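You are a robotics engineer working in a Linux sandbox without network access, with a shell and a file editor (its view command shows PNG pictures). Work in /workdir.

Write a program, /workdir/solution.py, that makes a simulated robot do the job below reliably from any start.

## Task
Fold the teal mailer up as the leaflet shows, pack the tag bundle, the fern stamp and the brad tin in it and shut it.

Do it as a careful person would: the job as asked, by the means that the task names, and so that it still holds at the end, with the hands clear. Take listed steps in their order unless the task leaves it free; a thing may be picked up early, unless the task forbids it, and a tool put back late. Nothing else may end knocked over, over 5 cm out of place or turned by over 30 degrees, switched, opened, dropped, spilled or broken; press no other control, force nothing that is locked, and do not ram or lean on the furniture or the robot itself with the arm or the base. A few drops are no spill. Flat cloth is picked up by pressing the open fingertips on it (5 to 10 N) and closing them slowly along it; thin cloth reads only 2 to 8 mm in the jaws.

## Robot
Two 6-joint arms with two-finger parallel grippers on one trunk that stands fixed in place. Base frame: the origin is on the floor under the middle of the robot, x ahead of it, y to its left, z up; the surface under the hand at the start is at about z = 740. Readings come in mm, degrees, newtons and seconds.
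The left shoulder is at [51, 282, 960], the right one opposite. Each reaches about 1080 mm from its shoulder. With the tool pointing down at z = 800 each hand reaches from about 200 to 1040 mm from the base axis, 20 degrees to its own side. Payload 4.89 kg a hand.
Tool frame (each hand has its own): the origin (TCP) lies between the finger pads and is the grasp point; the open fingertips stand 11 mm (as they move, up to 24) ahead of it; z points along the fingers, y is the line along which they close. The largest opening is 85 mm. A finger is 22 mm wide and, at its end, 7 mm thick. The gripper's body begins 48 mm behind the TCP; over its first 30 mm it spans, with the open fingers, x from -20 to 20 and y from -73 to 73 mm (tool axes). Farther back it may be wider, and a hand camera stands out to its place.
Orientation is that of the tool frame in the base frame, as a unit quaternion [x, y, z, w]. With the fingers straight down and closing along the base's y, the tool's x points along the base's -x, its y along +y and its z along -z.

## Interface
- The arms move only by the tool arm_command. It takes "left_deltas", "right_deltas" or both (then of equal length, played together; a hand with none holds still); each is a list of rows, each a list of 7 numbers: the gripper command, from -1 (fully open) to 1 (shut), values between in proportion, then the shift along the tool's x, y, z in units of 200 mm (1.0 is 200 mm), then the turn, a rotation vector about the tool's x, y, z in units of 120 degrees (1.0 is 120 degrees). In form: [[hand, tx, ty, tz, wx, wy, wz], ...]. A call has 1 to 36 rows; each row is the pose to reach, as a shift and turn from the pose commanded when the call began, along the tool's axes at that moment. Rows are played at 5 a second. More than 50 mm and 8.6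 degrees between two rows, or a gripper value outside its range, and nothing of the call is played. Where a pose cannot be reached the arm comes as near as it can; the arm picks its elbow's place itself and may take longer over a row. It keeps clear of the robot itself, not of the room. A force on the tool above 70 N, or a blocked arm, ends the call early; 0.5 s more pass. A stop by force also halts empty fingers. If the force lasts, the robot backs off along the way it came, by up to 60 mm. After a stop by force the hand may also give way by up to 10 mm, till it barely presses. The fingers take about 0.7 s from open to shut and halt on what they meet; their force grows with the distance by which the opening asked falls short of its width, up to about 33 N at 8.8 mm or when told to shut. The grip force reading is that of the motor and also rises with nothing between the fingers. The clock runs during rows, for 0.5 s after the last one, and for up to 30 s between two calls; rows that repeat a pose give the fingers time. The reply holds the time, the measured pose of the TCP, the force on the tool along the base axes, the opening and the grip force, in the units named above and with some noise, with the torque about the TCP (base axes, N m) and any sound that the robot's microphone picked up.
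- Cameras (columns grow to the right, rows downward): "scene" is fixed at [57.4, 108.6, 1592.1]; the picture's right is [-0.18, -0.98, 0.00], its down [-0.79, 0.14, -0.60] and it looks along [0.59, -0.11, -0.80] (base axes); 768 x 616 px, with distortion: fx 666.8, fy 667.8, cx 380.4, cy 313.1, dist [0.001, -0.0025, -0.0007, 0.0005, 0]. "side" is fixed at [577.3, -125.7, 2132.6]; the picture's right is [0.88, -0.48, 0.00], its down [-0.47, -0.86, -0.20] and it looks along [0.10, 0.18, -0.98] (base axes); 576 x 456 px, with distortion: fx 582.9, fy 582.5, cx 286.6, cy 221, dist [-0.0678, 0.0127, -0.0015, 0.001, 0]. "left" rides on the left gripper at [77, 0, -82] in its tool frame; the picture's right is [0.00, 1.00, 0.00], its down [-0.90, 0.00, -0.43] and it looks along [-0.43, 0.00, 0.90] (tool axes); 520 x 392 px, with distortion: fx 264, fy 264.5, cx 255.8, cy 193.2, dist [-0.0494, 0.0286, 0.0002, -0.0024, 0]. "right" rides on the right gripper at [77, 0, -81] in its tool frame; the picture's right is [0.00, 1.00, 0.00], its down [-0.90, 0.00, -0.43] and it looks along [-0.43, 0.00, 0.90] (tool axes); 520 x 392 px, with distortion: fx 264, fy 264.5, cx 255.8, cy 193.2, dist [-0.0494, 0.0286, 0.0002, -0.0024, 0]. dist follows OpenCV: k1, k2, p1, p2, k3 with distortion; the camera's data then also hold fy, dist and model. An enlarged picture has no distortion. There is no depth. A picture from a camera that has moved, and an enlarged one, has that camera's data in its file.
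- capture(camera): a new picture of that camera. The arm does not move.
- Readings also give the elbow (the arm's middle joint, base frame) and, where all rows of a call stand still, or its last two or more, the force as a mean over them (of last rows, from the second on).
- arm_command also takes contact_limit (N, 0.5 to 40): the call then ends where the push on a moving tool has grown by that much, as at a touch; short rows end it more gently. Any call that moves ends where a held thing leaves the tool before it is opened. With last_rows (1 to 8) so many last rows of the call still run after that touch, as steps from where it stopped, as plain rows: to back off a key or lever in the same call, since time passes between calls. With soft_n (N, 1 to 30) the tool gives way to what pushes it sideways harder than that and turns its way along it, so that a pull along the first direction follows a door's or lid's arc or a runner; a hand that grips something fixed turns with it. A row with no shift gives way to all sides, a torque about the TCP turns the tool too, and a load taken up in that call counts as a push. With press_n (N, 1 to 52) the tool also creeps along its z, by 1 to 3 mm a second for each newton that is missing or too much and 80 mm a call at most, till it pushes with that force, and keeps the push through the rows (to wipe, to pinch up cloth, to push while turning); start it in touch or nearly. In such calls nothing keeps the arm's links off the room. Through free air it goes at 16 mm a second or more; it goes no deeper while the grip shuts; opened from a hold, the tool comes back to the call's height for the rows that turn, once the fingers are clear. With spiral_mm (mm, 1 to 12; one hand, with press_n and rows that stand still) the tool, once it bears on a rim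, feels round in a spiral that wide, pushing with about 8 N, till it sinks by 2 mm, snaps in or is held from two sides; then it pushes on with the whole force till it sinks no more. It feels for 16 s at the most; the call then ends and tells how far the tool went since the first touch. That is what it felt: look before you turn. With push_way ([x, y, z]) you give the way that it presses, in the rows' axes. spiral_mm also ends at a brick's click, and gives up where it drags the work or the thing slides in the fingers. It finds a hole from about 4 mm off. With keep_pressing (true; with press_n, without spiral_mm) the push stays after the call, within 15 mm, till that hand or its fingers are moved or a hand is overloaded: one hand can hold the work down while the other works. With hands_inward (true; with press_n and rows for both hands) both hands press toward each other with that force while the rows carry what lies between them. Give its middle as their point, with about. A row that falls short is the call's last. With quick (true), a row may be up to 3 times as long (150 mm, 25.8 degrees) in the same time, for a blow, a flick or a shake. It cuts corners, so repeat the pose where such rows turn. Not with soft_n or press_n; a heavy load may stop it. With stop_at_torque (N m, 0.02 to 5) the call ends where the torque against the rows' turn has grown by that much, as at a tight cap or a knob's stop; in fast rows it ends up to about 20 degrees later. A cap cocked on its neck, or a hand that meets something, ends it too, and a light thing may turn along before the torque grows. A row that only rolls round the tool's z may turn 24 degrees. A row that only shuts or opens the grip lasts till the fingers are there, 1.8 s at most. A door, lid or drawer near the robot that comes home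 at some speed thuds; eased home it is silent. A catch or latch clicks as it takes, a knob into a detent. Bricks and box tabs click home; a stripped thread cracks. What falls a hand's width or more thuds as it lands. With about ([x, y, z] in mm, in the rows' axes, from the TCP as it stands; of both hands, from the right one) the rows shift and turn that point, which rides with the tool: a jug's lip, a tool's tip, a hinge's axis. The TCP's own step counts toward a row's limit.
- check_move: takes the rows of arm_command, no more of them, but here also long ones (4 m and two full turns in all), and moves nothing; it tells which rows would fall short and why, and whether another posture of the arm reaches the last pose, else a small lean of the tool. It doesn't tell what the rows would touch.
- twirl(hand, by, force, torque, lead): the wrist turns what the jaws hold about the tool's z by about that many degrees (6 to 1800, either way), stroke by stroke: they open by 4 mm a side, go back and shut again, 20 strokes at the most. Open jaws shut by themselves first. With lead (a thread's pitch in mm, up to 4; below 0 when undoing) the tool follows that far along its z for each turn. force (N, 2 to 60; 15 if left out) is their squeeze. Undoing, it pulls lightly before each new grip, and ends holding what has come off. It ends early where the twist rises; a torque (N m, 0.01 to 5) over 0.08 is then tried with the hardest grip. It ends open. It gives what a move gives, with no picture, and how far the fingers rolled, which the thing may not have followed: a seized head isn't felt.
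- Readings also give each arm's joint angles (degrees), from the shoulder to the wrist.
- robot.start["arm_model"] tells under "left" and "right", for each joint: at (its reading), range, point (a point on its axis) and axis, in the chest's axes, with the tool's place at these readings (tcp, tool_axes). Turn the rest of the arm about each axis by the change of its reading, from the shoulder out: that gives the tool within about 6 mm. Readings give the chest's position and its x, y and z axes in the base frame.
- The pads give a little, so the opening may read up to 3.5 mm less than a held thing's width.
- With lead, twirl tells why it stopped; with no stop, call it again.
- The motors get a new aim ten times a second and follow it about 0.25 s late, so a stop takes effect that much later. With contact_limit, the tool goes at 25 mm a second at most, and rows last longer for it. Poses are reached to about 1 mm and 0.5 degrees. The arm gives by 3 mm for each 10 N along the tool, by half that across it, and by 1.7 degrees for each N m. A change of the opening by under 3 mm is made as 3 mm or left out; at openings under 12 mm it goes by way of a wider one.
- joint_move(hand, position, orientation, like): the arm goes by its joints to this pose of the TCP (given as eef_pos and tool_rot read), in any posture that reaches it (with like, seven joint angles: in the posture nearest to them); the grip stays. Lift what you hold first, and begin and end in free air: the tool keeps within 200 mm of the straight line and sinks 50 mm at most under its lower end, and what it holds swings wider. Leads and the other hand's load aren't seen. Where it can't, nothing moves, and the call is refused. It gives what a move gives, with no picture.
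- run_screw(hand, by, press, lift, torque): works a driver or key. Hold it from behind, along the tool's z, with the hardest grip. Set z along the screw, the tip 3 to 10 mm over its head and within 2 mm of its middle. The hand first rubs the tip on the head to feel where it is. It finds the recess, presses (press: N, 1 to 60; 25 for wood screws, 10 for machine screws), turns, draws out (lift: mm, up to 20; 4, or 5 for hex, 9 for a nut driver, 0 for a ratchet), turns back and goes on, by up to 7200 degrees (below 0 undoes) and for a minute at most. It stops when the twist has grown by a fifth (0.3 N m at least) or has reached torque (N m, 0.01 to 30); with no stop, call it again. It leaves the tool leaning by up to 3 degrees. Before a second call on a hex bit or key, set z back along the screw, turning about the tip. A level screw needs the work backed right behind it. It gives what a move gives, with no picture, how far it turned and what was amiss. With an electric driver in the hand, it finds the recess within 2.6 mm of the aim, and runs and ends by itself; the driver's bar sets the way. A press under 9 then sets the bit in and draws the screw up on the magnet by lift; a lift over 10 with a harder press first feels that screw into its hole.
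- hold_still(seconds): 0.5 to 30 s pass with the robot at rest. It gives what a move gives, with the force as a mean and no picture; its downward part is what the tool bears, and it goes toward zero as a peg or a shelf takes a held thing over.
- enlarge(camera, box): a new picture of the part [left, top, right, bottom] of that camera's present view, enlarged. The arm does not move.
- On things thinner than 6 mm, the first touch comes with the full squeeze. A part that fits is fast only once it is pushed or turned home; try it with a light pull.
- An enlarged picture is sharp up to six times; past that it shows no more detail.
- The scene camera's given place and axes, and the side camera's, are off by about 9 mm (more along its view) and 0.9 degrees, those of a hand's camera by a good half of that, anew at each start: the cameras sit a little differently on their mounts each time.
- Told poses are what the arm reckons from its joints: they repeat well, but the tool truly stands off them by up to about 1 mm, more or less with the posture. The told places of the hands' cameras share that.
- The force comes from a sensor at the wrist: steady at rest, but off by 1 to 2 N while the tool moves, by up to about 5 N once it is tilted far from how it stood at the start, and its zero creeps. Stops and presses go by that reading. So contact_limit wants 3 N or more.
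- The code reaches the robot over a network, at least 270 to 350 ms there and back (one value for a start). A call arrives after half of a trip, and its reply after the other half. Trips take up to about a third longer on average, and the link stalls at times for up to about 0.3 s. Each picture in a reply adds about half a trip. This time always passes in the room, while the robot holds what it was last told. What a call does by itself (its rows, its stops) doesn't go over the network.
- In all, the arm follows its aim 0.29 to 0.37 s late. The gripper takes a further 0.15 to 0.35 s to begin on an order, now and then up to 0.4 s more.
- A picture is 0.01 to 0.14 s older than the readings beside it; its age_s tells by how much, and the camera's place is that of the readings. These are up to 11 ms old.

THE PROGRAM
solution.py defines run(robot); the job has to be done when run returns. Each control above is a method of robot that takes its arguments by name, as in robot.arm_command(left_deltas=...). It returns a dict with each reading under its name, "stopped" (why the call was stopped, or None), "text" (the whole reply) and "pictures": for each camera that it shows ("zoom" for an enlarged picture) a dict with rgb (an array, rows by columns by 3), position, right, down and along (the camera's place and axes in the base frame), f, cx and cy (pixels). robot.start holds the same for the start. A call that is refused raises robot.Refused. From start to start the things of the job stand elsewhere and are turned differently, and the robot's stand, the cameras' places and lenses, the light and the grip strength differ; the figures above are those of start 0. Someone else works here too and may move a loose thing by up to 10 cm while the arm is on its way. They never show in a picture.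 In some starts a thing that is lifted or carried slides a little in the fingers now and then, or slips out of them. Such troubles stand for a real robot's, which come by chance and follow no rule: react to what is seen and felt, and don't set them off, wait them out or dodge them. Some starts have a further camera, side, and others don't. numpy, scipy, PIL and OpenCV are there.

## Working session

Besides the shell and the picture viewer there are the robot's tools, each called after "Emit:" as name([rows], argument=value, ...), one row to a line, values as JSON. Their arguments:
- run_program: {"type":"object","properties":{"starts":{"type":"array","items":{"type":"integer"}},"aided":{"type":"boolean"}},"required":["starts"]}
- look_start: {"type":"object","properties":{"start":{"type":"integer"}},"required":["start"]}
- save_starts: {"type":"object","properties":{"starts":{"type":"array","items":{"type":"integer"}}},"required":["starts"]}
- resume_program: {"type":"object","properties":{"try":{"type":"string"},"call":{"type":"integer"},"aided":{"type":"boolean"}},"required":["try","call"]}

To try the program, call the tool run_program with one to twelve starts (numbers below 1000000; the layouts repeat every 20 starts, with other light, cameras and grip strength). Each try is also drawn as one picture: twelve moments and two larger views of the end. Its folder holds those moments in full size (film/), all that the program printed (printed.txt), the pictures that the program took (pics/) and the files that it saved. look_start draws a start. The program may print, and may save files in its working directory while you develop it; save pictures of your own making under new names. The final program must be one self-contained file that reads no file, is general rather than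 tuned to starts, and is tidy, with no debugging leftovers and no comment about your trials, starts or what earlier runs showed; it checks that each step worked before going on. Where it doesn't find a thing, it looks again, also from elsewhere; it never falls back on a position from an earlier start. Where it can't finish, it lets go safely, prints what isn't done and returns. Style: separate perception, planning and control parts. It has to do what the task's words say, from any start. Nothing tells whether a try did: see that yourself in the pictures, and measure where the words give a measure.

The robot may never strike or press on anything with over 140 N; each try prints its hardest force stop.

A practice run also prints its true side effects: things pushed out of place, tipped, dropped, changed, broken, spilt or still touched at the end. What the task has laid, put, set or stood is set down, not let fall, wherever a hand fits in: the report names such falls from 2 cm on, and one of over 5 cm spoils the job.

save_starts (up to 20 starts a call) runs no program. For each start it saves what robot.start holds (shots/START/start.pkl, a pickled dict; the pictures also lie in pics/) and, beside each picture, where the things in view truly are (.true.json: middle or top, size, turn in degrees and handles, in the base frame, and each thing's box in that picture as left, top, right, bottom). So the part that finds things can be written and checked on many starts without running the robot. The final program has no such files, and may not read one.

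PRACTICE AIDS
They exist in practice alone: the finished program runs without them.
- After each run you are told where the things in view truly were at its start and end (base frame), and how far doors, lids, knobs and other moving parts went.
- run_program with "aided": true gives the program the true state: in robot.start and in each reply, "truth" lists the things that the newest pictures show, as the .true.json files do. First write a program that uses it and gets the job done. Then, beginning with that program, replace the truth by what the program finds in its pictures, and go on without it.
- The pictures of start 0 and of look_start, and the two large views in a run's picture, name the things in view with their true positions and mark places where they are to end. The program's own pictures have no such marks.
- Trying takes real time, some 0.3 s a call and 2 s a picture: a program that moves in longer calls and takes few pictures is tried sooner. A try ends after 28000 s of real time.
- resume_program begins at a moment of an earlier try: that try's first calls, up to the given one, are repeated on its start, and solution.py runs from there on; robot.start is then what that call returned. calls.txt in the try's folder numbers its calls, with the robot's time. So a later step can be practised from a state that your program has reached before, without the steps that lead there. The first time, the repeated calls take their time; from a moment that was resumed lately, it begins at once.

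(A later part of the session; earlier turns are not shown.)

```bash
cd /workdir; cat dev/parts/p3_planning.py
```

```text
# ======================================================================================
# Planning
# ======================================================================================

# ---- grips: the ways to put a hand to the work ---------------------------------------

@dataclass(frozen=True, eq=False)
class Grip:
    """key_poses() samples a grip's path, from where the hand waits before it begins."""
    mailer: Mailer
    flip: int
    clear_of_card = slice(0, 1)  # which of the arm's balls have to keep off upright card

    def footing(self):
        """The points that need the table under them."""
        return [self.mailer.origin]


@dataclass(frozen=True, eq=False)
class Lookout(Grip):
    """The hand points at the mailer from above."""
    azimuth: float
    roll: float
    distance: float = 300.0
    clear_of_card = slice(None)

    def key_poses(self):
        corners = self.mailer.local(self.mailer.corners())
        middle = (corners.min(0) + corners.max(0)) * (0.5, 0.35, 0.35)
        back = leaning(heading(self.azimuth), 27)
        return [tool_at(self.mailer, middle + self.distance * back, back, heading(self.azimuth + self.roll), OPEN,
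                        self.flip)]


@dataclass(frozen=True, eq=False)
class Press(Grip):
    """Two spread fingertips hold flat card down on the table."""
    spot: tuple
    azimuth: float
    lean: float
    force = 28
    clear_of_card = slice(None)

    def pose(self, lift):
        return tool_at(self.mailer, (*self.spot, CARD + 11 * sin(self.lean) + lift),
                       leaning(heading(self.azimuth), self.lean), heading(self.azimuth + 90), 60, self.flip)

    def key_poses(self):
        return [self.pose(90), self.pose(45), self.pose(0)]


@dataclass(frozen=True, eq=False)
class RimPress(Grip):
    """Two fingertips hold the tray down by the top of a side wall."""
    side: int
    force = 25

    def pose(self, lift):
        return tool_at(self.mailer, (self.side * 92, -22, 69 + lift), leaning(self.side * U, 25), V, 36, self.flip)

    def key_poses(self):
        return [self.pose(50).moved(self.mailer.vector(self.side * 50 * U)), self.pose(0)]


@dataclass(frozen=True, eq=False)
class Pinch(Grip):
    """The fingers take upright card from above."""
    tips: tuple
    across: np.ndarray

    def pose(self, opening, lift=0):
        return tool_at(self.mailer, self.tips + lift * UP, UP, self.across, 0, self.flip).opened(opening)

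    def key_poses(self):
        return [self.pose(32, 90), self.pose(32)]


@dataclass(frozen=True, eq=False)
class Slide(Pinch):
    """A pinch that takes the mailer through some places."""
    places: list

    def along(self, opening):
        return [replace(self, mailer=self.mailer.at(place)).pose(opening) for place in self.places]

    def key_poses(self):
        return [self.pose(32, 90), *self.along(32)[::2]]


@dataclass(frozen=True, eq=False)
class FlapGrip(Grip):
    """A fingertip at the free edge of a flap that lies flat; the hand stands over the card."""
    hinge: np.ndarray
    outward: np.ndarray
    length: float
    most: float

    def pose(self, out, height, lean=3.5, opening=OPEN):
        return tool_at(self.mailer, self.hinge + out * self.outward + height * UP, leaning(self.outward, lean),
                       self.outward, opening, self.flip, finger=1)

    def scoop(self, out, height):
        return self.pose(out, max(height, 4.5), 25, 30)

    def push(self, angle):
        """The fingertip behind the flap, which stands at `angle`."""
        along, behind = np.array([cos(angle), sin(angle)]), 1.5 * np.array([sin(angle), 1 - cos(angle)])
        inset = along if angle >= 65 else np.array([sin(25), cos(25)])
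        return self.scoop(*(self.length * along + behind - 12 * inset))

    def key_poses(self):
        return [self.pose(self.length + 6, 100), self.pose(self.length + 6, 0), self.scoop(self.length + 12, 6),
                *(self.push(angle) for angle in np.linspace(45, self.most, 4))]

    def footing(self):
        reach = self.hinge + (self.length + 13) * self.outward
        return self.mailer.point([reach + s * 11 * np.cross(UP, self.outward) for s in SIDES])


@dataclass(frozen=True, eq=False)
class SideGrip(FlapGrip):
    """The path that lifts a side flap and rolls it over the ears into the tray."""
    ROLL = ((167, 92, 85), (132, 108, 85), (92, 108, 85), (69, 100, 85), (57, 85, 85), (49, 72, 85), (45, 58, 85),
            (45, 54, 50), (47, 44, 46), (55, 30, 38), (62, 16, 31), (66, 16, 26))

    @classmethod
    def on(cls, mailer, side):
        return cls(mailer, -side, np.array([side * 158.6, -5, 0]), side * U, 68.8, 80)

    @property
    def side(self):
        return int(self.outward[0])

    def push(self, angle):
        """The fingertip behind the inner wall while the outer wall stands at `angle`."""
        def way(degrees):
            return np.array([cos(degrees), sin(degrees)])
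        slope = 1.5 * angle
        edge = (np.array([SIDE_HINGE - abs(self.hinge[0]), 1.5]) + WALL * way(angle) + WALL_TOP * way(1.25 * angle)
                + INNER_WALL * way(slope) + 1.5 * way(slope - 90))
        return self.scoop(*(edge - 14 * way(max(slope, 65))))

    def upright(self, out, height, opening, v=-10):
        """The upright hand with the pad of its inner finger `out` from the tray's middle."""
        return tool_at(self.mailer, (self.side * out, v, height), UP, -U, opening, finger=self.side)

    def key_poses(self):
        return super().key_poses() + [self.upright(*self.ROLL[k]) for k in (0, 2, 6, -1)]


@dataclass(frozen=True, eq=False)
class BackEarGrip(Grip):
    """The fingers hold a creased back ear and lever the back wall up with it, stroke by stroke."""
    side: int
    # the hand's lean from the wall's normal, the fingertips along and out from the wall, the wall's angle at the
    # stroke's end, and the angle that it springs back to
    STROKES = ((25, 28, 12, 53, 21), (46, 16, 18, 75, 32), (60, 7, 27, 87, None))

    def pose(self, stroke, angle, opening):
        lean, along, out = self.STROKES[stroke][:3]
        wall = self.mailer.folded({"back": angle}).panels["back"]
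        return tool_at(wall, (self.side * EAR_HINGE, HALF_DEPTH + along, out), leaning(V, lean), -U, 0).opened(opening)

    def key_poses(self):
        return [self.pose(0, 0, 35).drawn_back(80), self.pose(0, 0, 35), self.pose(0, 53, 0), self.pose(1, 21, 35),
                self.pose(2, 32, 35), self.pose(2, 87, 0), self.pose(2, 87, 25).drawn_back(90)]


@dataclass(frozen=True, eq=False)
class Fork(Grip):
    """The fingers straddle a flap that is clear of the table, and turn with it."""
    name: object
    tips: tuple
    back: np.ndarray
    most: float
    rest: float
    sidestep: float = 0.0

    def pose(self, angle, opening, clear=0.0):
        """With `clear` from 0 to 1 the fingers draw off the flap."""
        shift = clear * (65 * self.back + self.sidestep * np.append(PANELS[self.name].outward, 0))
        flap = self.mailer.folded({self.name: angle}).panels[self.name]
        return tool_at(flap, self.tips + shift, self.back, UP, 6, self.flip).opened(opening)

    def key_poses(self):
        now = self.mailer.angle(self.name)
        return [self.pose(now, 38, 1), *(self.pose(angle, 6) for angle in np.linspace(now, self.most, 4)),
                self.pose(self.rest, 30, 1)]


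@dataclass(frozen=True, eq=False)
class WingSqueeze(Grip):
    """From the side, the fingers close round a half folded wing and the lid and fold it flat."""
    side: int
    PATH = ((165, 30, 8), (120, 30, 6), (85, 32, 5), (62, 34, 4), (56, 22, 3), (52, 12, 2), (50, 0, 0))

    def pose(self, out, before, behind):
        """The fingers' pads stand `before` and `behind` the lid."""
        return tool_at(self.mailer.panels["lid"], (self.side * out, 170.5, (before - behind) / 2),
                       V + self.side * U, UP, before + behind, self.flip)

    def key_poses(self):
        return [self.pose(*self.PATH[k]) for k in (0, 3, -1)]


@dataclass(frozen=True, eq=False)
class LidGrip(Grip):
    """One finger bends the tuck flap in and the other brings the lid down, till the flap is in the tray."""
    along: float
    # the lid's angle and the tuck flap's
    TUCKING = ((4, 35), (20, 48), (28, 62), (35, 75), (38, 90), (42, 105), (47, 115), (54, 116), (61, 115), (67, 112))
    # the lid's angle, the finger's distance from the lid's end, the hand's lean and its opening
    SHUTTING = ((68, 45, 15, 58), (69, 45, 10, 72), (70, 45, 5, 85), (74, 40, 0, 85), (80, 35, 0, 85),
                (85, 30, 0, 85), (89, 25, 0, 85), (92, 25, 0, 85), (94, 25, 0, 85))

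    def on_lid(self, lid, from_end):
        return LID_HINGE + self.along * U + (LID - from_end) * leaning(-V, lid) + 1.5 * leaning(-V, lid - 90)

    def tucking(self, lid, tuck, lift=0):
        facing = lid + tuck - 90
        end = LID_HINGE + self.along * U + LID * leaning(-V, lid)
        front = end + (37 - max(0, lid - 45) / 4) * leaning(-V, lid + tuck) + 1.5 * leaning(-V, facing)
        span = self.on_lid(lid, 45) - front
        lean, opening = np.degrees(np.arctan2(span[2], span[1])), np.linalg.norm(span)
        if lean < 0:
            from_end = (end[2] - front[2]) / cos(lid)
            lean, opening = 0, (self.on_lid(lid, from_end) - front)[1] if from_end > 5 else 70
        front = front + (lift + 7 * max(0, sin(lean - facing))) * leaning(-V, facing)
        return tool_at(self.mailer, front, leaning(-V, lean), leaning(-V, lean + 90), opening, self.flip, finger=1)

    def shutting(self, lid, from_end, lean, opening):
        return tool_at(self.mailer, self.on_lid(lid, from_end), leaning(-V, lean), leaning(-V, lean + 90), opening,
                       self.flip, finger=-1)

    def key_poses(self):
        return [self.tucking(*self.TUCKING[0], 10).moved(50 * UP), *(self.tucking(*row) for row in self.TUCKING[::3]),
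                self.shutting(*self.SHUTTING[-1])]


@dataclass(frozen=True, eq=False)
class ItemGrip(Grip):
    """The hand takes an item leaning as it has to in the tray, where it fits only when closing along u."""
    name: str
    pick: Place
    clear_of_card = slice(-FINGER_BALLS)

    @property
    def width(self):
        item = ITEMS[self.name]
        return item.size[1] if item.spot[2] else item.size[0]

    wide = property(lambda self: self.width + 18)
    loose = property(lambda self: self.width + 5)
    tight = property(lambda self: self.width - 12)

    def over(self, place, height, opening):
        lean = ITEMS[self.name].lean
        return tool_at(place, (0, 0, 3 + 11 * sin(lean) + height), leaning(-V, lean), -U, self.width).opened(opening)

    def taking(self, height, opening):
        return self.over(self.pick, height, opening)

    def putting(self, height, opening):
        return self.over(self.mailer.place(*ITEMS[self.name].spot[:2], 0), CARD + height, opening)

    def shoving(self, along, height):
        """The shut fingers in the tray, level with the item."""
        return tool_at(self.mailer, (along, ITEMS[self.name].spot[1], 9 + height), leaning(-V, 12), -U, 0)

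    def key_poses(self):
        return [self.taking(90, self.wide), self.taking(0, self.wide),
                self.putting(90, self.width), self.putting(0, self.width)]


# ---- the steps of the job ------------------------------------------------------------

FLIPS = (1, -1)


def presses(mailer, side, us, vs, azimuths):
    """Ways to hold the blank down, given for work on its right side."""
    return [Press(mailer, flip, (side * u, v), 90 + side * (azimuth - 90), lean)
            for v, u, azimuth, lean, flip in itertools.product(vs, us, azimuths, (20, 35), FLIPS)]


def rim_presses(mailer, side):
    return [RimPress(mailer, -side, side)]


def standbys(mailer):
    """Places for a hand that has nothing to hold."""
    return [Lookout(mailer, flip, azimuth, 90, distance) for distance in (380, 520)
            for azimuth in (180, 0, 150, 30, 210, -30) for flip in FLIPS]


FLAT, RAISED, SPRUNG, LOCKED = (0, 0, 0), (33, 4, 6), (50, 40, 68), (90, 90, 90)


def side_wall(side, shape=LOCKED):
    return {(part, side): angle for part, angle in zip(("outer", "top", "inner"), shape)}


@dataclass(frozen=True)
class Step:
    """`result` holds the angles that a step leaves; it is done when they are no more than `leeway` short.

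    works(scene) lists grips for the working hand, holds(mailer) grips for the other one.
    """
    side: int
    leeway = 15

    def __str__(self):
        return self.words.format("left" if self.side < 0 else "right")

    def done(self, scene):
        return all(scene.mailer.angle(name) > angle - self.leeway for name, angle in self.result.items())

    def ready(self, scene):
        return True

    def outcomes(self):
        """The angles that the step may leave, the intended ones first."""
        return [self.result] + [{name: short} for name, angle in self.result.items() for short in range(0, angle, 6)]

    def after(self, scene):
        return replace(scene, mailer=scene.mailer.folded(self.outcomes()[0]))

    def shapes(self, mailer):
        """The shapes of the mailer that the holding hand has to keep clear of."""
        return [mailer, mailer.folded(self.result)]


class FrontWall(Step):
    words, result = "fold the front wall up", {"front": 89}

    def outcomes(self):
        """Folding the wall far over bends its ears back."""
        return [{**self.result, **{("front ear", side): -20 for side in SIDES}}] + super().outcomes()

    def works(self, scene):
        return [FlapGrip(scene.mailer, flip, np.array([self.side * 45, -HALF_DEPTH, 0]), -V, WALL, 156) for flip in FLIPS]

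    def holds(self, mailer):
        return presses(mailer, self.side, (-35, -50), (36,), (130, 110, 150, 90))

    def shapes(self, mailer):
        return [mailer.folded({"front": angle}) for angle in (88, 145)]


class FrontEar(Step):
    words = "fold the {} front ear in"
    result = property(lambda self: {("front ear", self.side): 87})

    def works(self, scene):
        return [Fork(scene.mailer, flip, ("front ear", self.side), (self.side * 121, -81.5, 0), -V, 150, 88)
                for flip in FLIPS]

    def holds(self, mailer):
        return presses(mailer, self.side, (-30, -50), (30, 45), (150, 180, 120))


class BackEar(Step):
    words = "crease the {} back ear"
    result = property(lambda self: {("back ear", self.side): 89})

    def works(self, scene):
        return [FlapGrip(scene.mailer, flip, np.array([self.side * EAR_HINGE, 80, 0]), self.side * U, EAR, 168)
                for flip in FLIPS]

    def holds(self, mailer):
        return presses(mailer, self.side, (-30, -50), (60, 45), (180, 150, 210, 120))


class BackWall(Step):
    """The back wall springs back, so one hand keeps it up till the other has locked it with a side wall."""
    words = "raise the back wall and roll a side wall in"
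    result = property(lambda self: {"back": 90, **side_wall(self.side)})

    def done(self, scene):
        return any(SideWall(side).done(scene) for side in SIDES)

    def outcomes(self):
        return [self.result] + [{"back": back, **side_wall(self.side, shape)}
                                for back in range(0, 90, 8) for shape in (FLAT, RAISED, SPRUNG)]

    def works(self, scene):
        return [BackEarGrip(scene.mailer, 1, -self.side)]

    def holds(self, mailer):
        return [Press(mailer, flip, (self.side * 135, 0), 90 - 90 * self.side, lean) for lean in (20, 10) for flip in FLIPS]

    def shapes(self, mailer):
        return [mailer.folded({"back": angle}) for angle in (50, 88)]


class SideWall(Step):
    words = "roll the {} side wall in"
    result = property(lambda self: side_wall(self.side))

    def outcomes(self):
        return [side_wall(self.side, shape) for shape in (LOCKED, FLAT, RAISED, SPRUNG)]

    def works(self, scene):
        return [SideGrip.on(scene.mailer, self.side)]

    def holds(self, mailer):
        return [Pinch(mailer, 1, (-self.side * 84.7, -20, 22), -U)]


@dataclass(frozen=True)
class Pack(Step):
    name: str
    result = {}

    def __str__(self):
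        return f"pack the {self.name}"

    def done(self, scene):
        return self.name in scene.packed

    def after(self, scene):
        return replace(scene.without(self.name), packed=scene.packed | {self.name})

    def works(self, scene):
        item, place = ITEMS[self.name], scene.items[self.name]
        return [ItemGrip(scene.mailer, 1, self.name, place.place(0, 0, angle - item.spot[2]))
                for angle in range(0, 360, 30 if item.round else 180)]

    def holds(self, mailer):
        return standbys(mailer)


class LidStep(Step):
    def holds(self, mailer):
        return rim_presses(mailer, -self.side)


class Wing(LidStep):
    words = "bend the {} wing in"
    result = property(lambda self: {("wing", self.side): 52})

    def ready(self, scene):
        """A half bent wing would be in the way of the holding hand."""
        return not Wing(-self.side).done(scene) or WingCrease(-self.side).done(scene)

    def works(self, scene):
        return [Fork(scene.mailer, self.side, ("wing", self.side), (self.side * 117, 168.5, 0), V, 105, 54, 40)]


class WingCrease(LidStep):
    words, leeway = "crease the {} wing", 8
    result = property(lambda self: {("wing", self.side): 93})

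    def ready(self, scene):
        return Wing(self.side).done(scene)

    def works(self, scene):
        return [WingSqueeze(scene.mailer, flip, self.side) for flip in FLIPS]


class Tuck(LidStep):
    words, result = "bend the tuck flap", {"tuck": 40}

    def works(self, scene):
        return [Fork(scene.mailer, flip, "tuck", (self.side * 20, 246.3, 0), heading(90 - self.side * slant), 90, 43)
                for slant in (0, 30) for flip in FLIPS]


class Shut(LidStep):
    words, result, leeway = "shut the lid", {"lid": 91, "tuck": 88}, 5

    def outcomes(self):
        return [self.result] + [{"lid": lid, "tuck": tuck} for lid in range(0, 90, 5) for tuck in (35, 60, 88)]

    def works(self, scene):
        return [LidGrip(scene.mailer, flip, self.side * 15) for flip in FLIPS]


def on_both_sides(*kinds):
    return [kind(side) for kind in kinds for side in (1, -1)]


STAGES = [on_both_sides(FrontWall), on_both_sides(FrontEar, BackEar), on_both_sides(BackWall), on_both_sides(SideWall),
          *([Pack(1, name)] for name in ITEMS),
          on_both_sides(Wing, WingCrease), on_both_sides(Tuck), on_both_sides(Shut)]


def due_stages(scene):
    """The steps that are not done, by stages; within a stage any of them may come first."""
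    stages = [[step for step in stage if step.ready(scene) and not step.done(scene)] for stage in STAGES]
    return [stage for stage in stages if stage]


# ---- choosing hands, grips, places and routes ----------------------------------------

AMPLE, GOOD, BARE = 30.0, 18.0, 3.0


@dataclass(frozen=True)
class Plan:
    """The working hand, the grips of both hands, and the least room (mm) that they leave."""
    slack: float = -99.0
    hand: str = None
    work: Grip = None
    hold: Grip = None
    step: Step = None


def joint_slack(joints):
    """Roughly how many mm an arm may still move before it meets a limit or a singular posture."""
    stretch = (UPPER_ARM + FOREARM) * (1 - cos(joints[:, 2] / 2))
    return np.minimum(stretch, 3 * np.minimum(joints - JOINT_LOW, JOINT_HIGH - joints).min(1))


def room_slack(scene, balls):
    """For each set of an arm's balls, how far it is from the room; the fingers may touch the table."""
    body = balls[:, :-FINGER_BALLS]
    beside = np.maximum(-scene.on_table(body[..., :3]), 0) if scene.table else 0
    over_table = np.hypot(beside, np.maximum(body[..., 2] - TABLE_Z, 0)) - body[..., 3]
    return np.minimum(scene.clearance(balls).min(1), over_table.min(1))


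def gaps_from(balls, others):
    """For each set of an arm's balls, how far it is from where the robot would stop it for the other arm."""
    flat, others = balls.reshape(-1, 4), others.reshape(-1, 4)
    radii, other_radii = (np.maximum(some[:, 3], 1.8 * some[:, 3] - 24) for some in (flat, others))
    gaps = cdist(flat[:, :3], others[:, :3]) - radii[:, None] - other_radii
    return gaps.reshape(len(balls), -1).min(1)


def rate(scene, hand, grips, shapes, floor):
    """The grips with more slack than `floor`: the slack, the grip, and the balls that cover the arm on its path."""
    footings = [min(AMPLE, scene.on_table(grip.footing()).min()) for grip in grips]
    if max(footings) <= floor:
        return []
    paths = [grip.key_poses() for grip in grips]
    poses = [pose for path in paths for pose in path]
    joints = inverse_kinematics(hand, poses)
    reached = ~np.isnan(joints).any(1)
    joints = np.nan_to_num(joints)
    balls = body_balls(hand, joints, [pose.opening for pose in poses])
    slacks = np.min([np.where(reached, joint_slack(joints), -np.inf), room_slack(scene, balls),
                     *(20 + 3 * shape.clearance(balls[:, grips[0].clear_of_card]).min(1) for shape in shapes)], axis=0)
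    spans = np.split(np.arange(len(poses)), np.cumsum([len(path) for path in paths])[:-1])
    return [(slack, grip, balls[rows]) for grip, footing, rows in zip(grips, footings, spans)
            if (slack := min(footing, slacks[rows].min())) > floor
            and np.abs(np.diff(joints[rows, 5])).max(initial=0) < 180]


def plan_pair(scene, works, holds, shapes, hands=HANDS, floor=-99.0, enough=AMPLE):
    """The pair of grips with the most slack, if that is above `floor`; of near equals, the earliest."""
    best = Plan()
    for hand in hands:
        rated_works = rate(scene, hand, works, shapes, floor)
        rated_holds = rate(scene, other(hand), holds, shapes, floor) if rated_works else []
        for (hold_slack, hold, hold_balls), (work_slack, work, work_balls) in itertools.product(rated_holds, rated_works):
            if min(work_slack, hold_slack) > floor:
                slack = min(work_slack, hold_slack, gaps_from(work_balls, hold_balls).min())
                if slack > floor:
                    best, floor = Plan(slack, hand, work, hold), slack + 1
                if best.slack >= enough:
                    return best
    return best


def plan_step(scene, steps, floor=-99.0, enough=AMPLE):
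    """The best plan for one of some steps."""
    best = Plan()
    for step in steps:
        mailer = scene.mailer
        plan = plan_pair(scene.without(step.name) if isinstance(step, Pack) else scene, step.works(scene),
                         step.holds(mailer), step.shapes(mailer), HANDS[::-step.side], max(floor, best.slack), enough)
        if isinstance(step, BackWall) and plan.work:
            rolling = rate(scene, other(plan.hand), [SideGrip.on(mailer, step.side)], [], floor)
            plan = replace(plan, slack=min(plan.slack, rolling[0][0])) if rolling else Plan()
        if plan.slack > best.slack:
            best = replace(plan, step=step)
        if best.slack >= enough:
            break
    return best


def worth_of_place(scene):
    """How many steps can be done well, one after another, where the mailer lies; the last counts in part."""
    count = 0
    while stages := due_stages(scene):
        plan = plan_step(scene, stages[0], GOOD if count else 0.0, GOOD)
        if plan.slack < GOOD:
            return count + max(plan.slack, 0.0) / GOOD
        scene, count = plan.step.after(scene), count + 1
    return count


def card_slack(scene, places):
    """For each place, how far the card would be from the furniture and the loose items."""
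    mailer = scene.mailer
    points = mailer.local(np.vstack([frame.point(np.vstack([AREA_SAMPLES[name], EDGE_SAMPLES[name][0][::3]]))
                                     for name, frame in mailer.panels.items()]))
    return np.array([scene.clearance(np.pad(place.point(points), ((0, 0), (0, 1)))).min() for place in places])


def handles(mailer):
    """Where upright card can be pinched: the fingertips' place and the line that they close along."""
    ears = [((s * EAR_HINGE, 80, 18), U) for s in SIDES if mailer.angle(("back ear", s)) > 70 and mailer.angle("back") < 15]
    return ears + [((s * 35, -HALF_DEPTH, 38), V) for s in SIDES if mailer.angle("front") > 70]


def plan_slide(scene, goal):
    """A pinch by which one hand can slide the mailer to a place."""
    mailer = scene.mailer
    places = [Place(mailer.x + share * (goal.x - mailer.x), mailer.y + share * (goal.y - mailer.y),
                    mailer.yaw + share * wrap(goal.yaw - mailer.yaw)) for share in np.linspace(0, 1, 9)]
    gaps = card_slack(scene, places)
    if gaps.min() < min(gaps[0] - 2, 8):
        return Plan()
    slides = [Slide(mailer, flip, tips, across, places) for tips, across in handles(mailer) for flip in FLIPS]
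    return plan_pair(scene, slides, standbys(mailer.at(places[4])), [mailer], floor=GOOD / 2)


def plan_better_place(scene, rng, tries=250):
    """A plan to slide the mailer to where more of the coming steps can be done well."""
    mailer, best, most = scene.mailer, Plan(), worth_of_place(scene) + 0.2
    places = [scene.table.place(*numbers) for numbers in rng.uniform((-300, -175, -50), (250, 150, 70), (12 * tries, 3))]
    places = [place for place, gap in zip(places, card_slack(scene, places)) if gap > 12]
    for place in places[:tries]:
        worth = worth_of_place(replace(scene, mailer=mailer.at(place))) * (1 - mailer.distance(place) / 2000)
        if worth > most and (plan := plan_slide(scene, place)).work:
            best, most = plan, worth
    return best


def plan_next(scene, rng):
    """The next step where the mailer lies; failing that, a slide to a better place or a handle for that."""
    plan = plan_step(scene, due_stages(scene)[0])
    if plan.slack >= GOOD:
        return plan
    if not handles(scene.mailer):
        return max(plan, plan_step(scene, on_both_sides(BackEar)), key=lambda option: option.slack)
    slide = plan_better_place(scene, rng)
    return slide if slide.work else plan


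def plan_lookouts(scene, roll=0, flips=FLIPS, distance=300):
    """Poses from which the two hands look at the mailer from its two sides."""
    left, right = ([Lookout(scene.mailer, flip * side, 90 - side * azimuth, roll, distance + farther)
                    for farther in (0, 120) for azimuth in (100, 130, 70, 160, 40, 190) for flip in flips]
                   for side in SIDES)
    plan = plan_pair(scene, left, right, [scene.mailer], ["left"], floor=BARE)
    if not plan.work:
        return rest_poses()
    return {"left": plan.work.key_poses()[0], "right": plan.hold.key_poses()[0]}


def rest_poses(ahead=380, aside=380):
    return {hand: tool_at(Place(ahead, side * aside, 0), 350 * UP, UP, V, OPEN) for hand, side in zip(HANDS, (1, -1))}


def plan_route(scene, hand, start, goal, others, load, rng):
    """Poses that lead an arm from one pose to another, clear of the scene and of the other arm's balls; or None."""
    def slack(joints):
        balls = body_balls(hand, joints, [max(start.opening, goal.opening)] * len(joints), load)
        card = scene.mailer.clearance(balls).min(1) if scene.mailer else np.inf
        height = (balls[..., 2] - balls[..., 3]).min(1) - TABLE_Z - 20
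        return np.minimum.reduce([np.minimum(room_slack(scene, balls), card), height, gaps_from(balls, others)])

    def between(a, b):
        return np.linspace(a, b, 2 + int(np.abs(b - a).max() / 2))

    ends = inverse_kinematics(hand, [start, goal])
    if np.isnan(ends).any():
        return None
    margins = np.minimum(slack(ends) - 2, 20)

    def free(joints):
        from_ends = np.abs(joints[:, None] - ends).max(-1)
        return slack(joints) > np.minimum((margins + from_ends / 2).min(1), 20)

    nodes = np.linspace(*ends, 300) + rng.normal(0, 1, (300, 6)) * rng.uniform(3, 30, (300, 1)) * (1, 1, 1, 1, 0.5, 2)
    nodes = nodes[joint_slack(nodes) > 0]
    raised = inverse_kinematics(hand, [pose.moved(height * UP) for pose in (start, goal) for height in (50, 120)])
    nodes = np.vstack([raised[~np.isnan(raised).any(1)], nodes])
    nodes = np.vstack([ends, nodes[free(nodes)]])
    lengths = cdist(nodes * (2, 2, 1, 1, 1, 0.3), nodes * (2, 2, 1, 1, 1, 0.3)) + 5
    for _ in range(400):
        before = dijkstra(lengths, indices=0, return_predecessors=True)[1]
        if before[1] < 0:
            break
        chain = [1]
        while chain[0]:
            chain.insert(0, before[chain[0]])
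        legs = [between(nodes[a], nodes[b]) for a, b in zip(chain, chain[1:])]
        blocked = [k for k, leg in enumerate(legs) if not free(leg).all()]
        if not blocked:
            positions, axes, _ = forward_kinematics(hand, np.vstack([leg[:-1:2] for leg in legs]))
            return [Pose(position, frame, goal.opening) for position, frame in zip(positions, axes)] + [goal]
        for k in blocked:
            lengths[chain[k], chain[k + 1]] = lengths[chain[k + 1], chain[k]] = 0
    return None
```

```bash
cd /workdir; cat dev/parts/p4_control.py; cat dev/wrap.py; cat dev/build.py; cat tmp/ed.py
```

```text
# ======================================================================================
# Control
# ======================================================================================

class Arms:
    """Moves the hands, and keeps their readings and the poses that they were last told."""

    def __init__(self, robot):
        self.robot, self.reply = robot, robot.start
        self.aim = {hand: self.measured(hand) for hand in HANDS}
        self.load = dict.fromkeys(HANDS, 0)
        self.clicks = 0

    def opening(self, hand):
        return float(np.clip(self.reply[f"{hand}_opening"], 0, OPEN))

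    def measured(self, hand):
        return Pose(np.array(self.reply[f"{hand}_eef_pos"], float),
                    Rotation.from_quat(self.reply[f"{hand}_tool_rot"]).as_matrix(), self.opening(hand))

    def force(self, hand):
        return np.array(self.reply[f"{hand}_contact_force"], float)

    def balls(self, hand):
        joints = np.delete(np.array([self.reply[f"{hand}_joint angles"]], float), 2, axis=1)
        return body_balls(hand, joints, [self.opening(hand)])[0]

    def settle(self, hand):
        """Take the measured pose for the one last told, as it is in free air and after a stop."""
        self.aim[hand] = self.measured(hand).opened(self.aim[hand].opening)

    def play(self, hand, poses, **options):
        """One row a pose. Returns whether a touch that was asked for ended it."""
        while poses:
            aim, batch = self.aim[hand], poses[:36]
            rows = [[1 - 2 * min(pose.opening, OPEN) / OPEN, *(pose.position - aim.position) @ aim.axes / 200,
                     *Rotation.from_matrix(aim.axes.T @ pose.axes).as_rotvec(degrees=True) / 120] for pose in batch]
            self.reply = self.robot.arm_command(**{f"{hand}_deltas": np.array(rows).tolist()}, **options)
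            self.clicks += "click" in self.reply["text"]
            stop = self.reply["stopped"]
            if not stop:
                self.aim[hand], poses = batch[-1], poses[36:]
                continue
            row = re.search(r"row (\d+)", stop)
            row = min(int(row.group(1)), len(batch)) - 1 if row else 0
            self.aim[hand] = self.measured(hand).opened(batch[row].opening)
            if "as much as was asked" in stop:
                return True
            if "left the tool" not in stop or self.load[hand]:
                raise Trouble(stop)
            poses = self.rows_to(self.aim[hand], poses[row], 10) + poses[row + 1:]
        return False

    @staticmethod
    def rows_to(start, goal, step):
        count = int(max(np.linalg.norm(goal.position - start.position) / step, start.angle_to(goal) / 8)) + 1
        return [start.toward(goal, (k + 1) / count) for k in range(count)]

    def move(self, hand, *poses, step=40, pause=0, **options):
        """Go through poses along straight lines, at most `step` mm a row, and stay for `pause` rows."""
        legs = zip((self.aim[hand], *poses), poses)
        rows = [row for start, goal in legs for row in self.rows_to(start, goal, step)]
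        return self.play(hand, rows + [poses[-1]] * pause, **options)

    def grip(self, hand, opening):
        """Set the fingers where the hand is, and return the opening that they come to."""
        self.move(hand, self.aim[hand].opened(opening), pause=3)
        return self.opening(hand)

    def press(self, hand, force):
        """Press straight down, and keep pressing till this hand is moved."""
        aim = self.aim[hand]
        self.play(hand, [aim] * 6, press_n=force, keep_pressing=True, push_way=(-UP @ aim.axes).tolist())
        self.settle(hand)
        if self.force(hand)[2] < force / 2 or aim.position[2] - self.aim[hand].position[2] > 14:
            raise Trouble(f"the {hand} hand found nothing to press on")

    def wait(self, seconds):
        self.reply = self.robot.hold_still(seconds=seconds)


class Eyes:
    """Takes pictures, and keeps what is known of the cameras' mounts."""

    def __init__(self, robot, arms):
        self.robot, self.arms, self.mounts = robot, arms, {}
        self.fixed = [camera for camera in robot.start["pictures"] if camera not in HANDS]

    def view(self, camera, reply):
        return View(camera, reply["pictures"][camera], np.vstack([self.arms.balls(hand) for hand in HANDS]), self.mounts)

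    def look(self, cameras=None):
        return [self.view(camera, self.robot.capture(camera=camera)) for camera in cameras or [*HANDS, *self.fixed]]


def sweep(start, end, step):
    return np.linspace(start, end, 2 + int(abs(end - start) / step))


def pinch(arms, hand, least, most):
    if not least < arms.grip(hand, 0) < most:
        raise Trouble(f"the {hand} hand closed to {arms.opening(hand):.1f} mm, which is not the card")


def pry_flap(arms, hand, flap, push, top, rigid):
    """Slide a fingertip over the table against a flap's edge, and lift the edge by friction to `top` degrees."""
    beyond = flap.length + 6
    arms.move(hand, flap.pose(beyond, 7), pause=2)
    zero = arms.force(hand)

    def force():
        felt = (arms.force(hand) - zero) @ flap.mailer.axes
        return np.array([felt @ flap.outward, felt[2]])

    arms.move(hand, flap.pose(beyond, 1), flap.pose(beyond, -3), pause=1)
    table = arms.measured(hand).position[2] - flap.pose(beyond, 0).position[2]
    depth = -3 + (force()[1] - 4.5) / 2.5
    radius = flap.length - push / 4
    slide = [flap.pose(out, depth) for out in flap.length + np.array([6, 4, 1, -1])]
    for _ in range(5):
        arms.move(hand, *slide, *[flap.pose(radius, depth)] * 2, flap.pose(radius, table - 0.5), pause=1)
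        if force()[0] > push - 1.5:
            break
        radius, slide = radius - min(3, (push - force()[0]) / 2.5), []
    else:
        raise Trouble("the fingertip did not meet the flap's edge")
    angles = [angle for angle in (0, 4, 9, 16, 24, 33, 42) if angle <= top]
    for start, end in zip(angles, angles[1:]):
        arms.move(hand, *(flap.pose(radius * cos(a), table + radius * sin(a)) for a in np.linspace(start, end, 3)))
        if force()[0] < 1:
            break
        if rigid or end < 12:
            radius -= np.clip((push - force() @ (cos(end), sin(end))) / 3, -1, 2)
    arms.move(hand, flap.pose(flap.length + 10, radius * sin(end)))
    if end < top - 10:
        raise Trouble("the flap's edge slipped off the fingertip")
    arms.move(hand, flap.scoop(flap.length + 12, 6))


def crease_flap(arms, hand, flap, dwell):
    """Get behind a pried flap and fold it far enough over that it springs back to upright."""
    arms.move(hand, *(flap.push(angle) for angle in sweep(15, flap.most, 5)))
    if dwell:
        arms.wait(dwell)
    arms.move(hand, *(flap.push(angle) for angle in sweep(flap.most, 70, 8)),
              flap.scoop(0.6 * flap.length + 8, flap.length + 15))


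def turn_fork(arms, hand, fork, dwell):
    now = fork.mailer.angle(fork.name)
    arms.move(hand, fork.pose(now, 38), step=15, pause=1)
    arms.grip(hand, 6)
    arms.move(hand, *(fork.pose(angle, 6) for angle in sweep(now, fork.most, 6)))
    if dwell:
        arms.wait(dwell)
    arms.move(hand, *(fork.pose(angle, 6) for angle in sweep(fork.most, fork.rest, 7)))


def right_front_wall(arms, hand, fork):
    """Tip the front wall in by its ear: over an ear that stands askew a side wall does not lock."""
    pinch(arms, hand, 1, 6)
    tipped = replace(fork, mailer=fork.mailer.folded({"front": fork.mailer.angle("front") + 9}))
    arms.move(hand, tipped.pose(fork.rest, 0), step=2, pause=10)


def leave_fork(arms, hand, fork):
    arms.grip(hand, 30)
    arms.move(hand, fork.pose(fork.rest, 30, 1))


def raise_back_wall(arms, hand, ear):
    """Leaves the hand pinching the ear and pressing the mailer down with it."""
    angle = ear.mailer.angle("back")
    for stroke, (*_, end, rest) in enumerate(ear.STROKES):
        if rest and angle > rest - 6:
            continue
        arms.move(hand, ear.pose(stroke, angle, 35).drawn_back(12), ear.pose(stroke, angle, 35), step=25)
        pinch(arms, hand, 1, 6)
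        arms.move(hand, *(ear.pose(stroke, a, 0) for a in sweep(angle, end, 5)))
        if rest:
            arms.move(hand, *(ear.pose(stroke, a, 0) for a in sweep(end, rest, 6)))
            arms.grip(hand, 35)
            arms.move(hand, arms.aim[hand].drawn_back(12))
            angle = rest
    arms.press(hand, 20)


def raise_side_flap(arms, hand, side):
    """Bend a pried side flap up so far that it stays aslant, and bring the upright hand beside it."""
    arms.move(hand, *(side.push(angle) for angle in sweep(6, side.most, 4)))
    arms.move(hand, *(side.push(angle) for angle in sweep(side.most, 25, 7)))
    clear = arms.aim[hand].moved(side.mailer.vector(25 * side.outward))
    arms.move(hand, clear, clear.moved(60 * UP), side.upright(235, 110, OPEN), pause=1)


def roll_side_wall(arms, hand, side):
    """Push the flap over the ears and down inside, and squeeze it flat."""
    arms.move(hand, side.upright(225, 72, OPEN))
    for waypoint in side.ROLL:
        arms.move(hand, side.upright(*waypoint), step=8, pause=1)
    arms.move(hand, side.upright(83, 16, 0), step=8, pause=3)
    squeezed = arms.opening(hand)
    arms.move(hand, side.upright(70, 16, 30), pause=2)
    arms.move(hand, side.upright(70, 85, 30))
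    if not 6 < squeezed < 13:
        raise Trouble(f"the side wall squeezed to {squeezed:.1f} mm, which is not three layers")


def seat_side_wall(arms, hand, side):
    """Press on the wall's top, so that its tab goes into the slot."""
    arms.move(hand, side.upright(83, 85, 0), side.upright(83, 85, 0), side.upright(83, 76, 0))
    for height in (69, 65, 85):
        arms.move(hand, side.upright(83, height, 0), pause=1)


def nudge_front_wall(arms, hand, side):
    """Push the front wall upright from outside."""
    for v, height in ((-80, 85), (-80, 50), (-61, 50), (-80, 50), (-80, 85)):
        arms.move(hand, side.upright(70, height, 0, v), step=12, pause=2)


def squeeze_wing(arms, hand, squeeze):
    """The squeeze is brief, or the wing would set too far in."""
    for waypoint in squeeze.PATH[1:-1]:
        arms.move(hand, squeeze.pose(*waypoint), step=8, pause=1)
    arms.move(hand, *[squeeze.pose(*squeeze.PATH[-1])] * 6, squeeze.pose(52, 34, 6), step=15, pause=3)
    arms.move(hand, squeeze.pose(*squeeze.PATH[0]), step=15)


def shut_lid(arms, hand, lid):
    """Takes the lid on from where it stands."""
    now = np.array([lid.mailer.angle("lid"), lid.mailer.angle("tuck")])
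    poses = [lid.shutting(*row) for row in lid.SHUTTING if row[0] > now[0] - 8]
    if now[0] < 62:
        poses[:0] = [lid.tucking(*now, 8)] + [lid.tucking(*np.maximum(row, now)) for row in lid.TUCKING]
    arms.move(hand, poses[0].moved(25 * UP), step=20)
    for pose in poses:
        arms.move(hand, pose, step=5, pause=1)
    arms.move(hand, arms.aim[hand].moved(45 * UP), step=6)


def take_item(arms, hand, grip):
    arms.move(hand, grip.taking(30, grip.wide), step=25)
    if arms.move(hand, grip.taking(0, grip.wide), step=5, contact_limit=6):
        raise Trouble(f"the fingers met something on their way down to the {grip.name}")
    if not -5 < arms.grip(hand, grip.tight) - grip.width < 3:
        arms.grip(hand, grip.wide)
        raise Trouble(f"the fingers missed the {grip.name}")


def holds_item(arms, hand, grip):
    return arms.opening(hand) > grip.width - 6


def set_down(arms, hand, goal):
    """Lower what the hand holds till it touches, and return how far above the goal that is."""
    arms.move(hand, goal.moved(-2 * UP), step=5, contact_limit=5)
    return arms.measured(hand).position[2] - goal.position[2]


def shove_item(arms, hand, grip):
    """Push a long item to the side of the tray, which leaves the middle to the others."""
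    arms.move(hand, grip.shoving(-22, 85), pause=3)
    arms.move(hand, grip.shoving(-22, 0), step=20)
    arms.move(hand, grip.shoving(8.5, 0), step=4, pause=1)
    arms.move(hand, grip.shoving(2, 0), grip.shoving(2, 85), step=20)

# ---------------- development wrapper ----------------
import pickle,time as _time,traceback
THR=0.9
LOG=open('log.txt','w'); np.set_printoptions(precision=1,suppress=True,linewidth=200)
def log(*a): print(*a,file=LOG); LOG.flush()
def print(*a,_p=print,**k):
    _p(*a,**k)
    if 'file' not in k: _p(*a,file=LOG); LOG.flush()
class Proxy:
    def __init__(s,r): s.r=r; s.start=r.start; s.Refused=r.Refused; s.n=RESUME[0] if RESUME else 0; s.T={}; s.t=0; s.job=None; s.last={}; s.see(r.start)
    def see(s,r):
        t=r.get('truth',[]); t=t['things'] if isinstance(t,dict) else t
        s.T.update({x['name']:x for x in t}); s.t=r.get('time_s',s.t)
    def __getattr__(s,k):
        def f(**kw):
            r=getattr(s.r,k)(**kw); s.n+=1; s.see(r)
            if r.get('stopped'): log(f'   #{s.n} STOP',r['stopped'][:110])
            for l in r['text'].split('\n'):
                if 'heard' in l or 'short' in l or 'reach' in l: log(f'   #{s.n}',l[:160])
            if 'would meet' in r['text'] and k=='arm_command':
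                a,b=[body_balls(h,np.delete(np.array([r[h+'_joint angles']],float),2,1),[min(85,r[h+'_opening'])])[0] for h in HANDS]
                g=cdist(a[:,:3],b[:,:3])-a[:,3:]-b[:,3]; i,j=np.unravel_index(g.argmin(),g.shape); log('      gap',g.min().round(1),i,j,r['left_joint angles'],r['right_joint angles'])
            if VERBOSE and k!='capture' and s.job and s.job.mailer and re.search(VERBOSE,s.job.doing):
                m=s.job.mailer; h=[x for x in HANDS if x+'_deltas' in kw]; M=true_mailer(s.T); t=''
                for x in h:
                    P=Pose(np.array(r[x+'_eef_pos']),Rotation.from_quat(r[x+'_tool_rot']).as_matrix(),min(85,r[x+'_opening']))
                    t+=f"{x[0]} {m.local(P.tips())} o{r[x+'_opening']:.1f} F{np.array(r[x+'_contact_force'])@m.axes} oF{np.array(r[other(x)+'_contact_force'])@m.axes}"
                if M:
                    t+=f' box{m.local(M.origin)[:2]}{wrap(M.yaw-m.yaw):.1f} '+' '.join(f'{short(n)}={a:.1f}' for n,a in M.angles.items() if abs(a-s.last.get(n,0))>THR)
                    s.last.update({n:a for n,a in M.angles.items() if abs(a-s.last.get(n,0))>THR})
                    for it in ITEMS:
                        if it in s.job.doing and it in s.T: t+=f" {m.local(s.T[it]['centre'])} {wrap(s.T[it]['yaw']-m.yaw):.0f} {s.T[it]['tilt']}"
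                log(f'      .{s.n}',t)
            if k=='capture' and SAVE: pickle.dump({**s.job.arms.reply,**r},open(f'c{s.n:04d}.pkl','wb'))
            return r
        return f
NAMES={'front wall':'front','back wall':'back','lid':'lid','tuck flap':'tuck'}
for _s,_n in ((-1,'left'),(1,'right')): NAMES.update({_n+' front ear':('front ear',_s),_n+' back ear':('back ear',_s),_n+' lid wing':('wing',_s),_n+' outer wall':('outer',_s),_n+' wall top':('top',_s),_n+' inner wall':('inner',_s)})
def short(n): return n[0].upper() if isinstance(n,str) else ''.join(w[0] for w in n[0].split())+'LR'[n[1]>0]
def true_mailer(T):
    A=[];B=[]
    for k,p in {'teal mailer':(0,0),'teal mailer front wall':(0,-51.5),'teal mailer back wall':(0,51.5),'teal mailer left outer wall':(-88.2,0),'teal mailer right outer wall':(88.2,0)}.items():
        if k in T: A.append(p); B.append(T[k].get('pivot',T[k]['centre'])[:2])
    if not A: return None
    ax=[np.degrees(np.arctan2(T[k]['axis'][1],T[k]['axis'][0]))+d for k,d in (('teal mailer back wall',0),('teal mailer front wall',180),('teal mailer left outer wall',-90),('teal mailer right outer wall',90)) if k in T]
    if 'teal mailer' in T: ax.append(T['teal mailer']['yaw'])
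    yaw=ax[0]+np.mean([wrap(a-ax[0]) for a in ax]); c=(np.array(B)-np.array(A)@turn(UP,yaw)[:2,:2].T).mean(0)
    return Mailer(c[0],c[1],yaw,{v:T['teal mailer '+k]['now'] for k,v in NAMES.items() if 'teal mailer '+k in T})
class DevJob(Job):
    def __init__(s,robot): s.p=robot; s.doing=''; s.count=0; Job.__init__(s,robot); robot.job=s
    def report(s,tag,full=True):
        m=s.mailer; M=true_mailer(s.p.T); e=''
        if M: e=f'err {M.local(m.origin)[:2]} {wrap(m.yaw-M.yaw):.1f} '
        if full: e+=' '.join(f'{short(n)}={m.angle(n):.0f}'+(f'/{M.angle(n):.0f}' if M and n in M.angles else '') for n in PANELS if abs(m.angle(n))>2 or (M and abs(M.angle(n))>2))
        log(f'{tag} #{s.p.n} t={s.p.t:.0f}',e)
    def locate(s,views,hinges=()):
        b=s.mailer; Job.locate(s,views,hinges); s.ov=overlap(views,s.mailer)
    def aimed(s,grip):
        try: return Job.aimed(s,grip)
        finally: s.report(f'   aim moved={s.mailer.distance(grip.mailer):.1f} ov={s.ov:.2f}',isinstance(grip,(SideGrip,LidGrip)))
    def state(s):
        pl=lambda p:(round(float(p.x),2),round(float(p.y),2),round(float(p.yaw),2))
        open('states.txt','a').write(repr((s.p.n,pl(s.scene.table),pl(s.scene.leaflet),pl(s.mailer),{k:round(float(v),1) for k,v in s.mailer.angles.items()},{k:pl(v) for k,v in s.scene.items.items()},sorted(s.scene.packed),{k:[round(float(x),3) for x in v] for k,v in s.eyes.mounts.items()}))+'\n')
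    def survey(s):
        if RESUME:
            _,t,l,m,a,i,p,mo=RESUME; s.scene=Scene(Place(*t),Place(*l),Mailer(*m,a),{k:Place(*v) for k,v in i.items()},frozenset(p)); s.eyes.mounts.update({k:np.array(v) for k,v in mo.items()}); s.eyes.fixed=[k for k in mo if k not in HANDS]
            for h in HANDS:
                if s.arms.aim[h].opening>82: s.arms.aim[h]=s.arms.aim[h].opened(OPEN)
            return
        Job.survey(s); s.report('survey'); s.state()
        log('   mounts',{k:v for k,v in s.eyes.mounts.items()})
    def inspect(s,expected):
        Job.inspect(s,expected); s.report(f'  inspect ov={s.ov:.2f}'); s.state()
        M=true_mailer(s.p.T)
        if M and 'pack' in s.doing: log('   packed',[(M.local(s.p.T[k]['centre']),round(wrap(s.p.T[k]['yaw']-M.yaw)),s.p.T[k]['tilt']) for k in ITEMS if k in s.scene.packed and k in s.p.T])
    def do(s,plan):
        s.doing=str(plan.step or 'slide'); s.count+=1
        if (UNTIL and re.search(UNTIL,s.doing)) or s.count>STEPS: raise Lost('until')
        log(f'{plan.step or "slide to "+str(np.array([*s.scene.table.local(plan.work.places[-1].origin)[:2],wrap(plan.work.places[-1].yaw-s.scene.table.yaw)]))} [{plan.hand} slack {plan.slack:.0f}] #{s.p.n} real={_time.time()-T0:.0f}')
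        Job.do(s,plan)
_run=run; _Job=Job
def run(robot):
    global T0
    T0=_time.time(); job=DevJob(Proxy(robot))
    try:
        job.survey(); job.work(); print('DONE')
    except Exception as e:
        print('ENDED',repr(e)[:200]); log(traceback.format_exc()[-900:] if not isinstance(e,Lost) else '')
def begin(robot,doing='x'):
    global T0
    T0=_time.time(); job=DevJob(Proxy(robot)); job.survey(); job.doing=doing
    return job
def usetruth(job):
    job.eyes.look(); M=true_mailer(job.p.T); job.note(mailer=replace(M,angles={**job.mailer.angles,**M.angles}))
#!/usr/bin/env python3
"""build.py [final] [run=NNN call=N] [save] [until=text]"""
import sys,glob
a=dict((x.split('=',1)+[True])[:2] for x in sys.argv[1:])
s=''.join(open(f).read().rstrip('\n')+'\n\n\n' for f in sorted(glob.glob('/workdir/dev/parts/p*.py'))).rstrip('\n')+'\n'
if 'final' not in a:
    R=None
    if 'run' in a:
        d=glob.glob(f"/workdir/runs/{a['run']}_*")[0]
        R=[l.strip() for l in open(d+'/states.txt') if l.startswith(f"({a['call']},")][-1]
        if 'at' in a: R='('+a['at']+R[R.index(','):]
    s+=f"\nRESUME={R}\nSAVE={'save' in a}\nUNTIL={a.get('until')!r}\nVERBOSE={a.get('v')!r}\nSTEPS={a.get('steps',99)}\n"+open('/workdir/dev/wrap.py').read()
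    if 'extra' in a: s+=open('/workdir/dev/'+a['extra']).read()
compile(s,'solution.py','exec'); open('/workdir/solution.py','w').write(s)
import glob
def sub(part,old,new,count=1):
    f=glob.glob(f'/workdir/dev/parts/p{part}_*.py')[0] if isinstance(part,int) else part
    s=open(f).read()
    assert s.count(old)==count,(s.count(old),old[:80])
    open(f,'w').write(s.replace(old,new))
def between(part,a,b,new):
    f=glob.glob(f'/workdir/dev/parts/p{part}_*.py')[0]
    s=open(f).read(); assert s.count(a)==1,(s.count(a),a); i=s.index(a); j=s.index(b,i+len(a)) if b else len(s)
    open(f,'w').write(s[:i]+new+s[j:])
```

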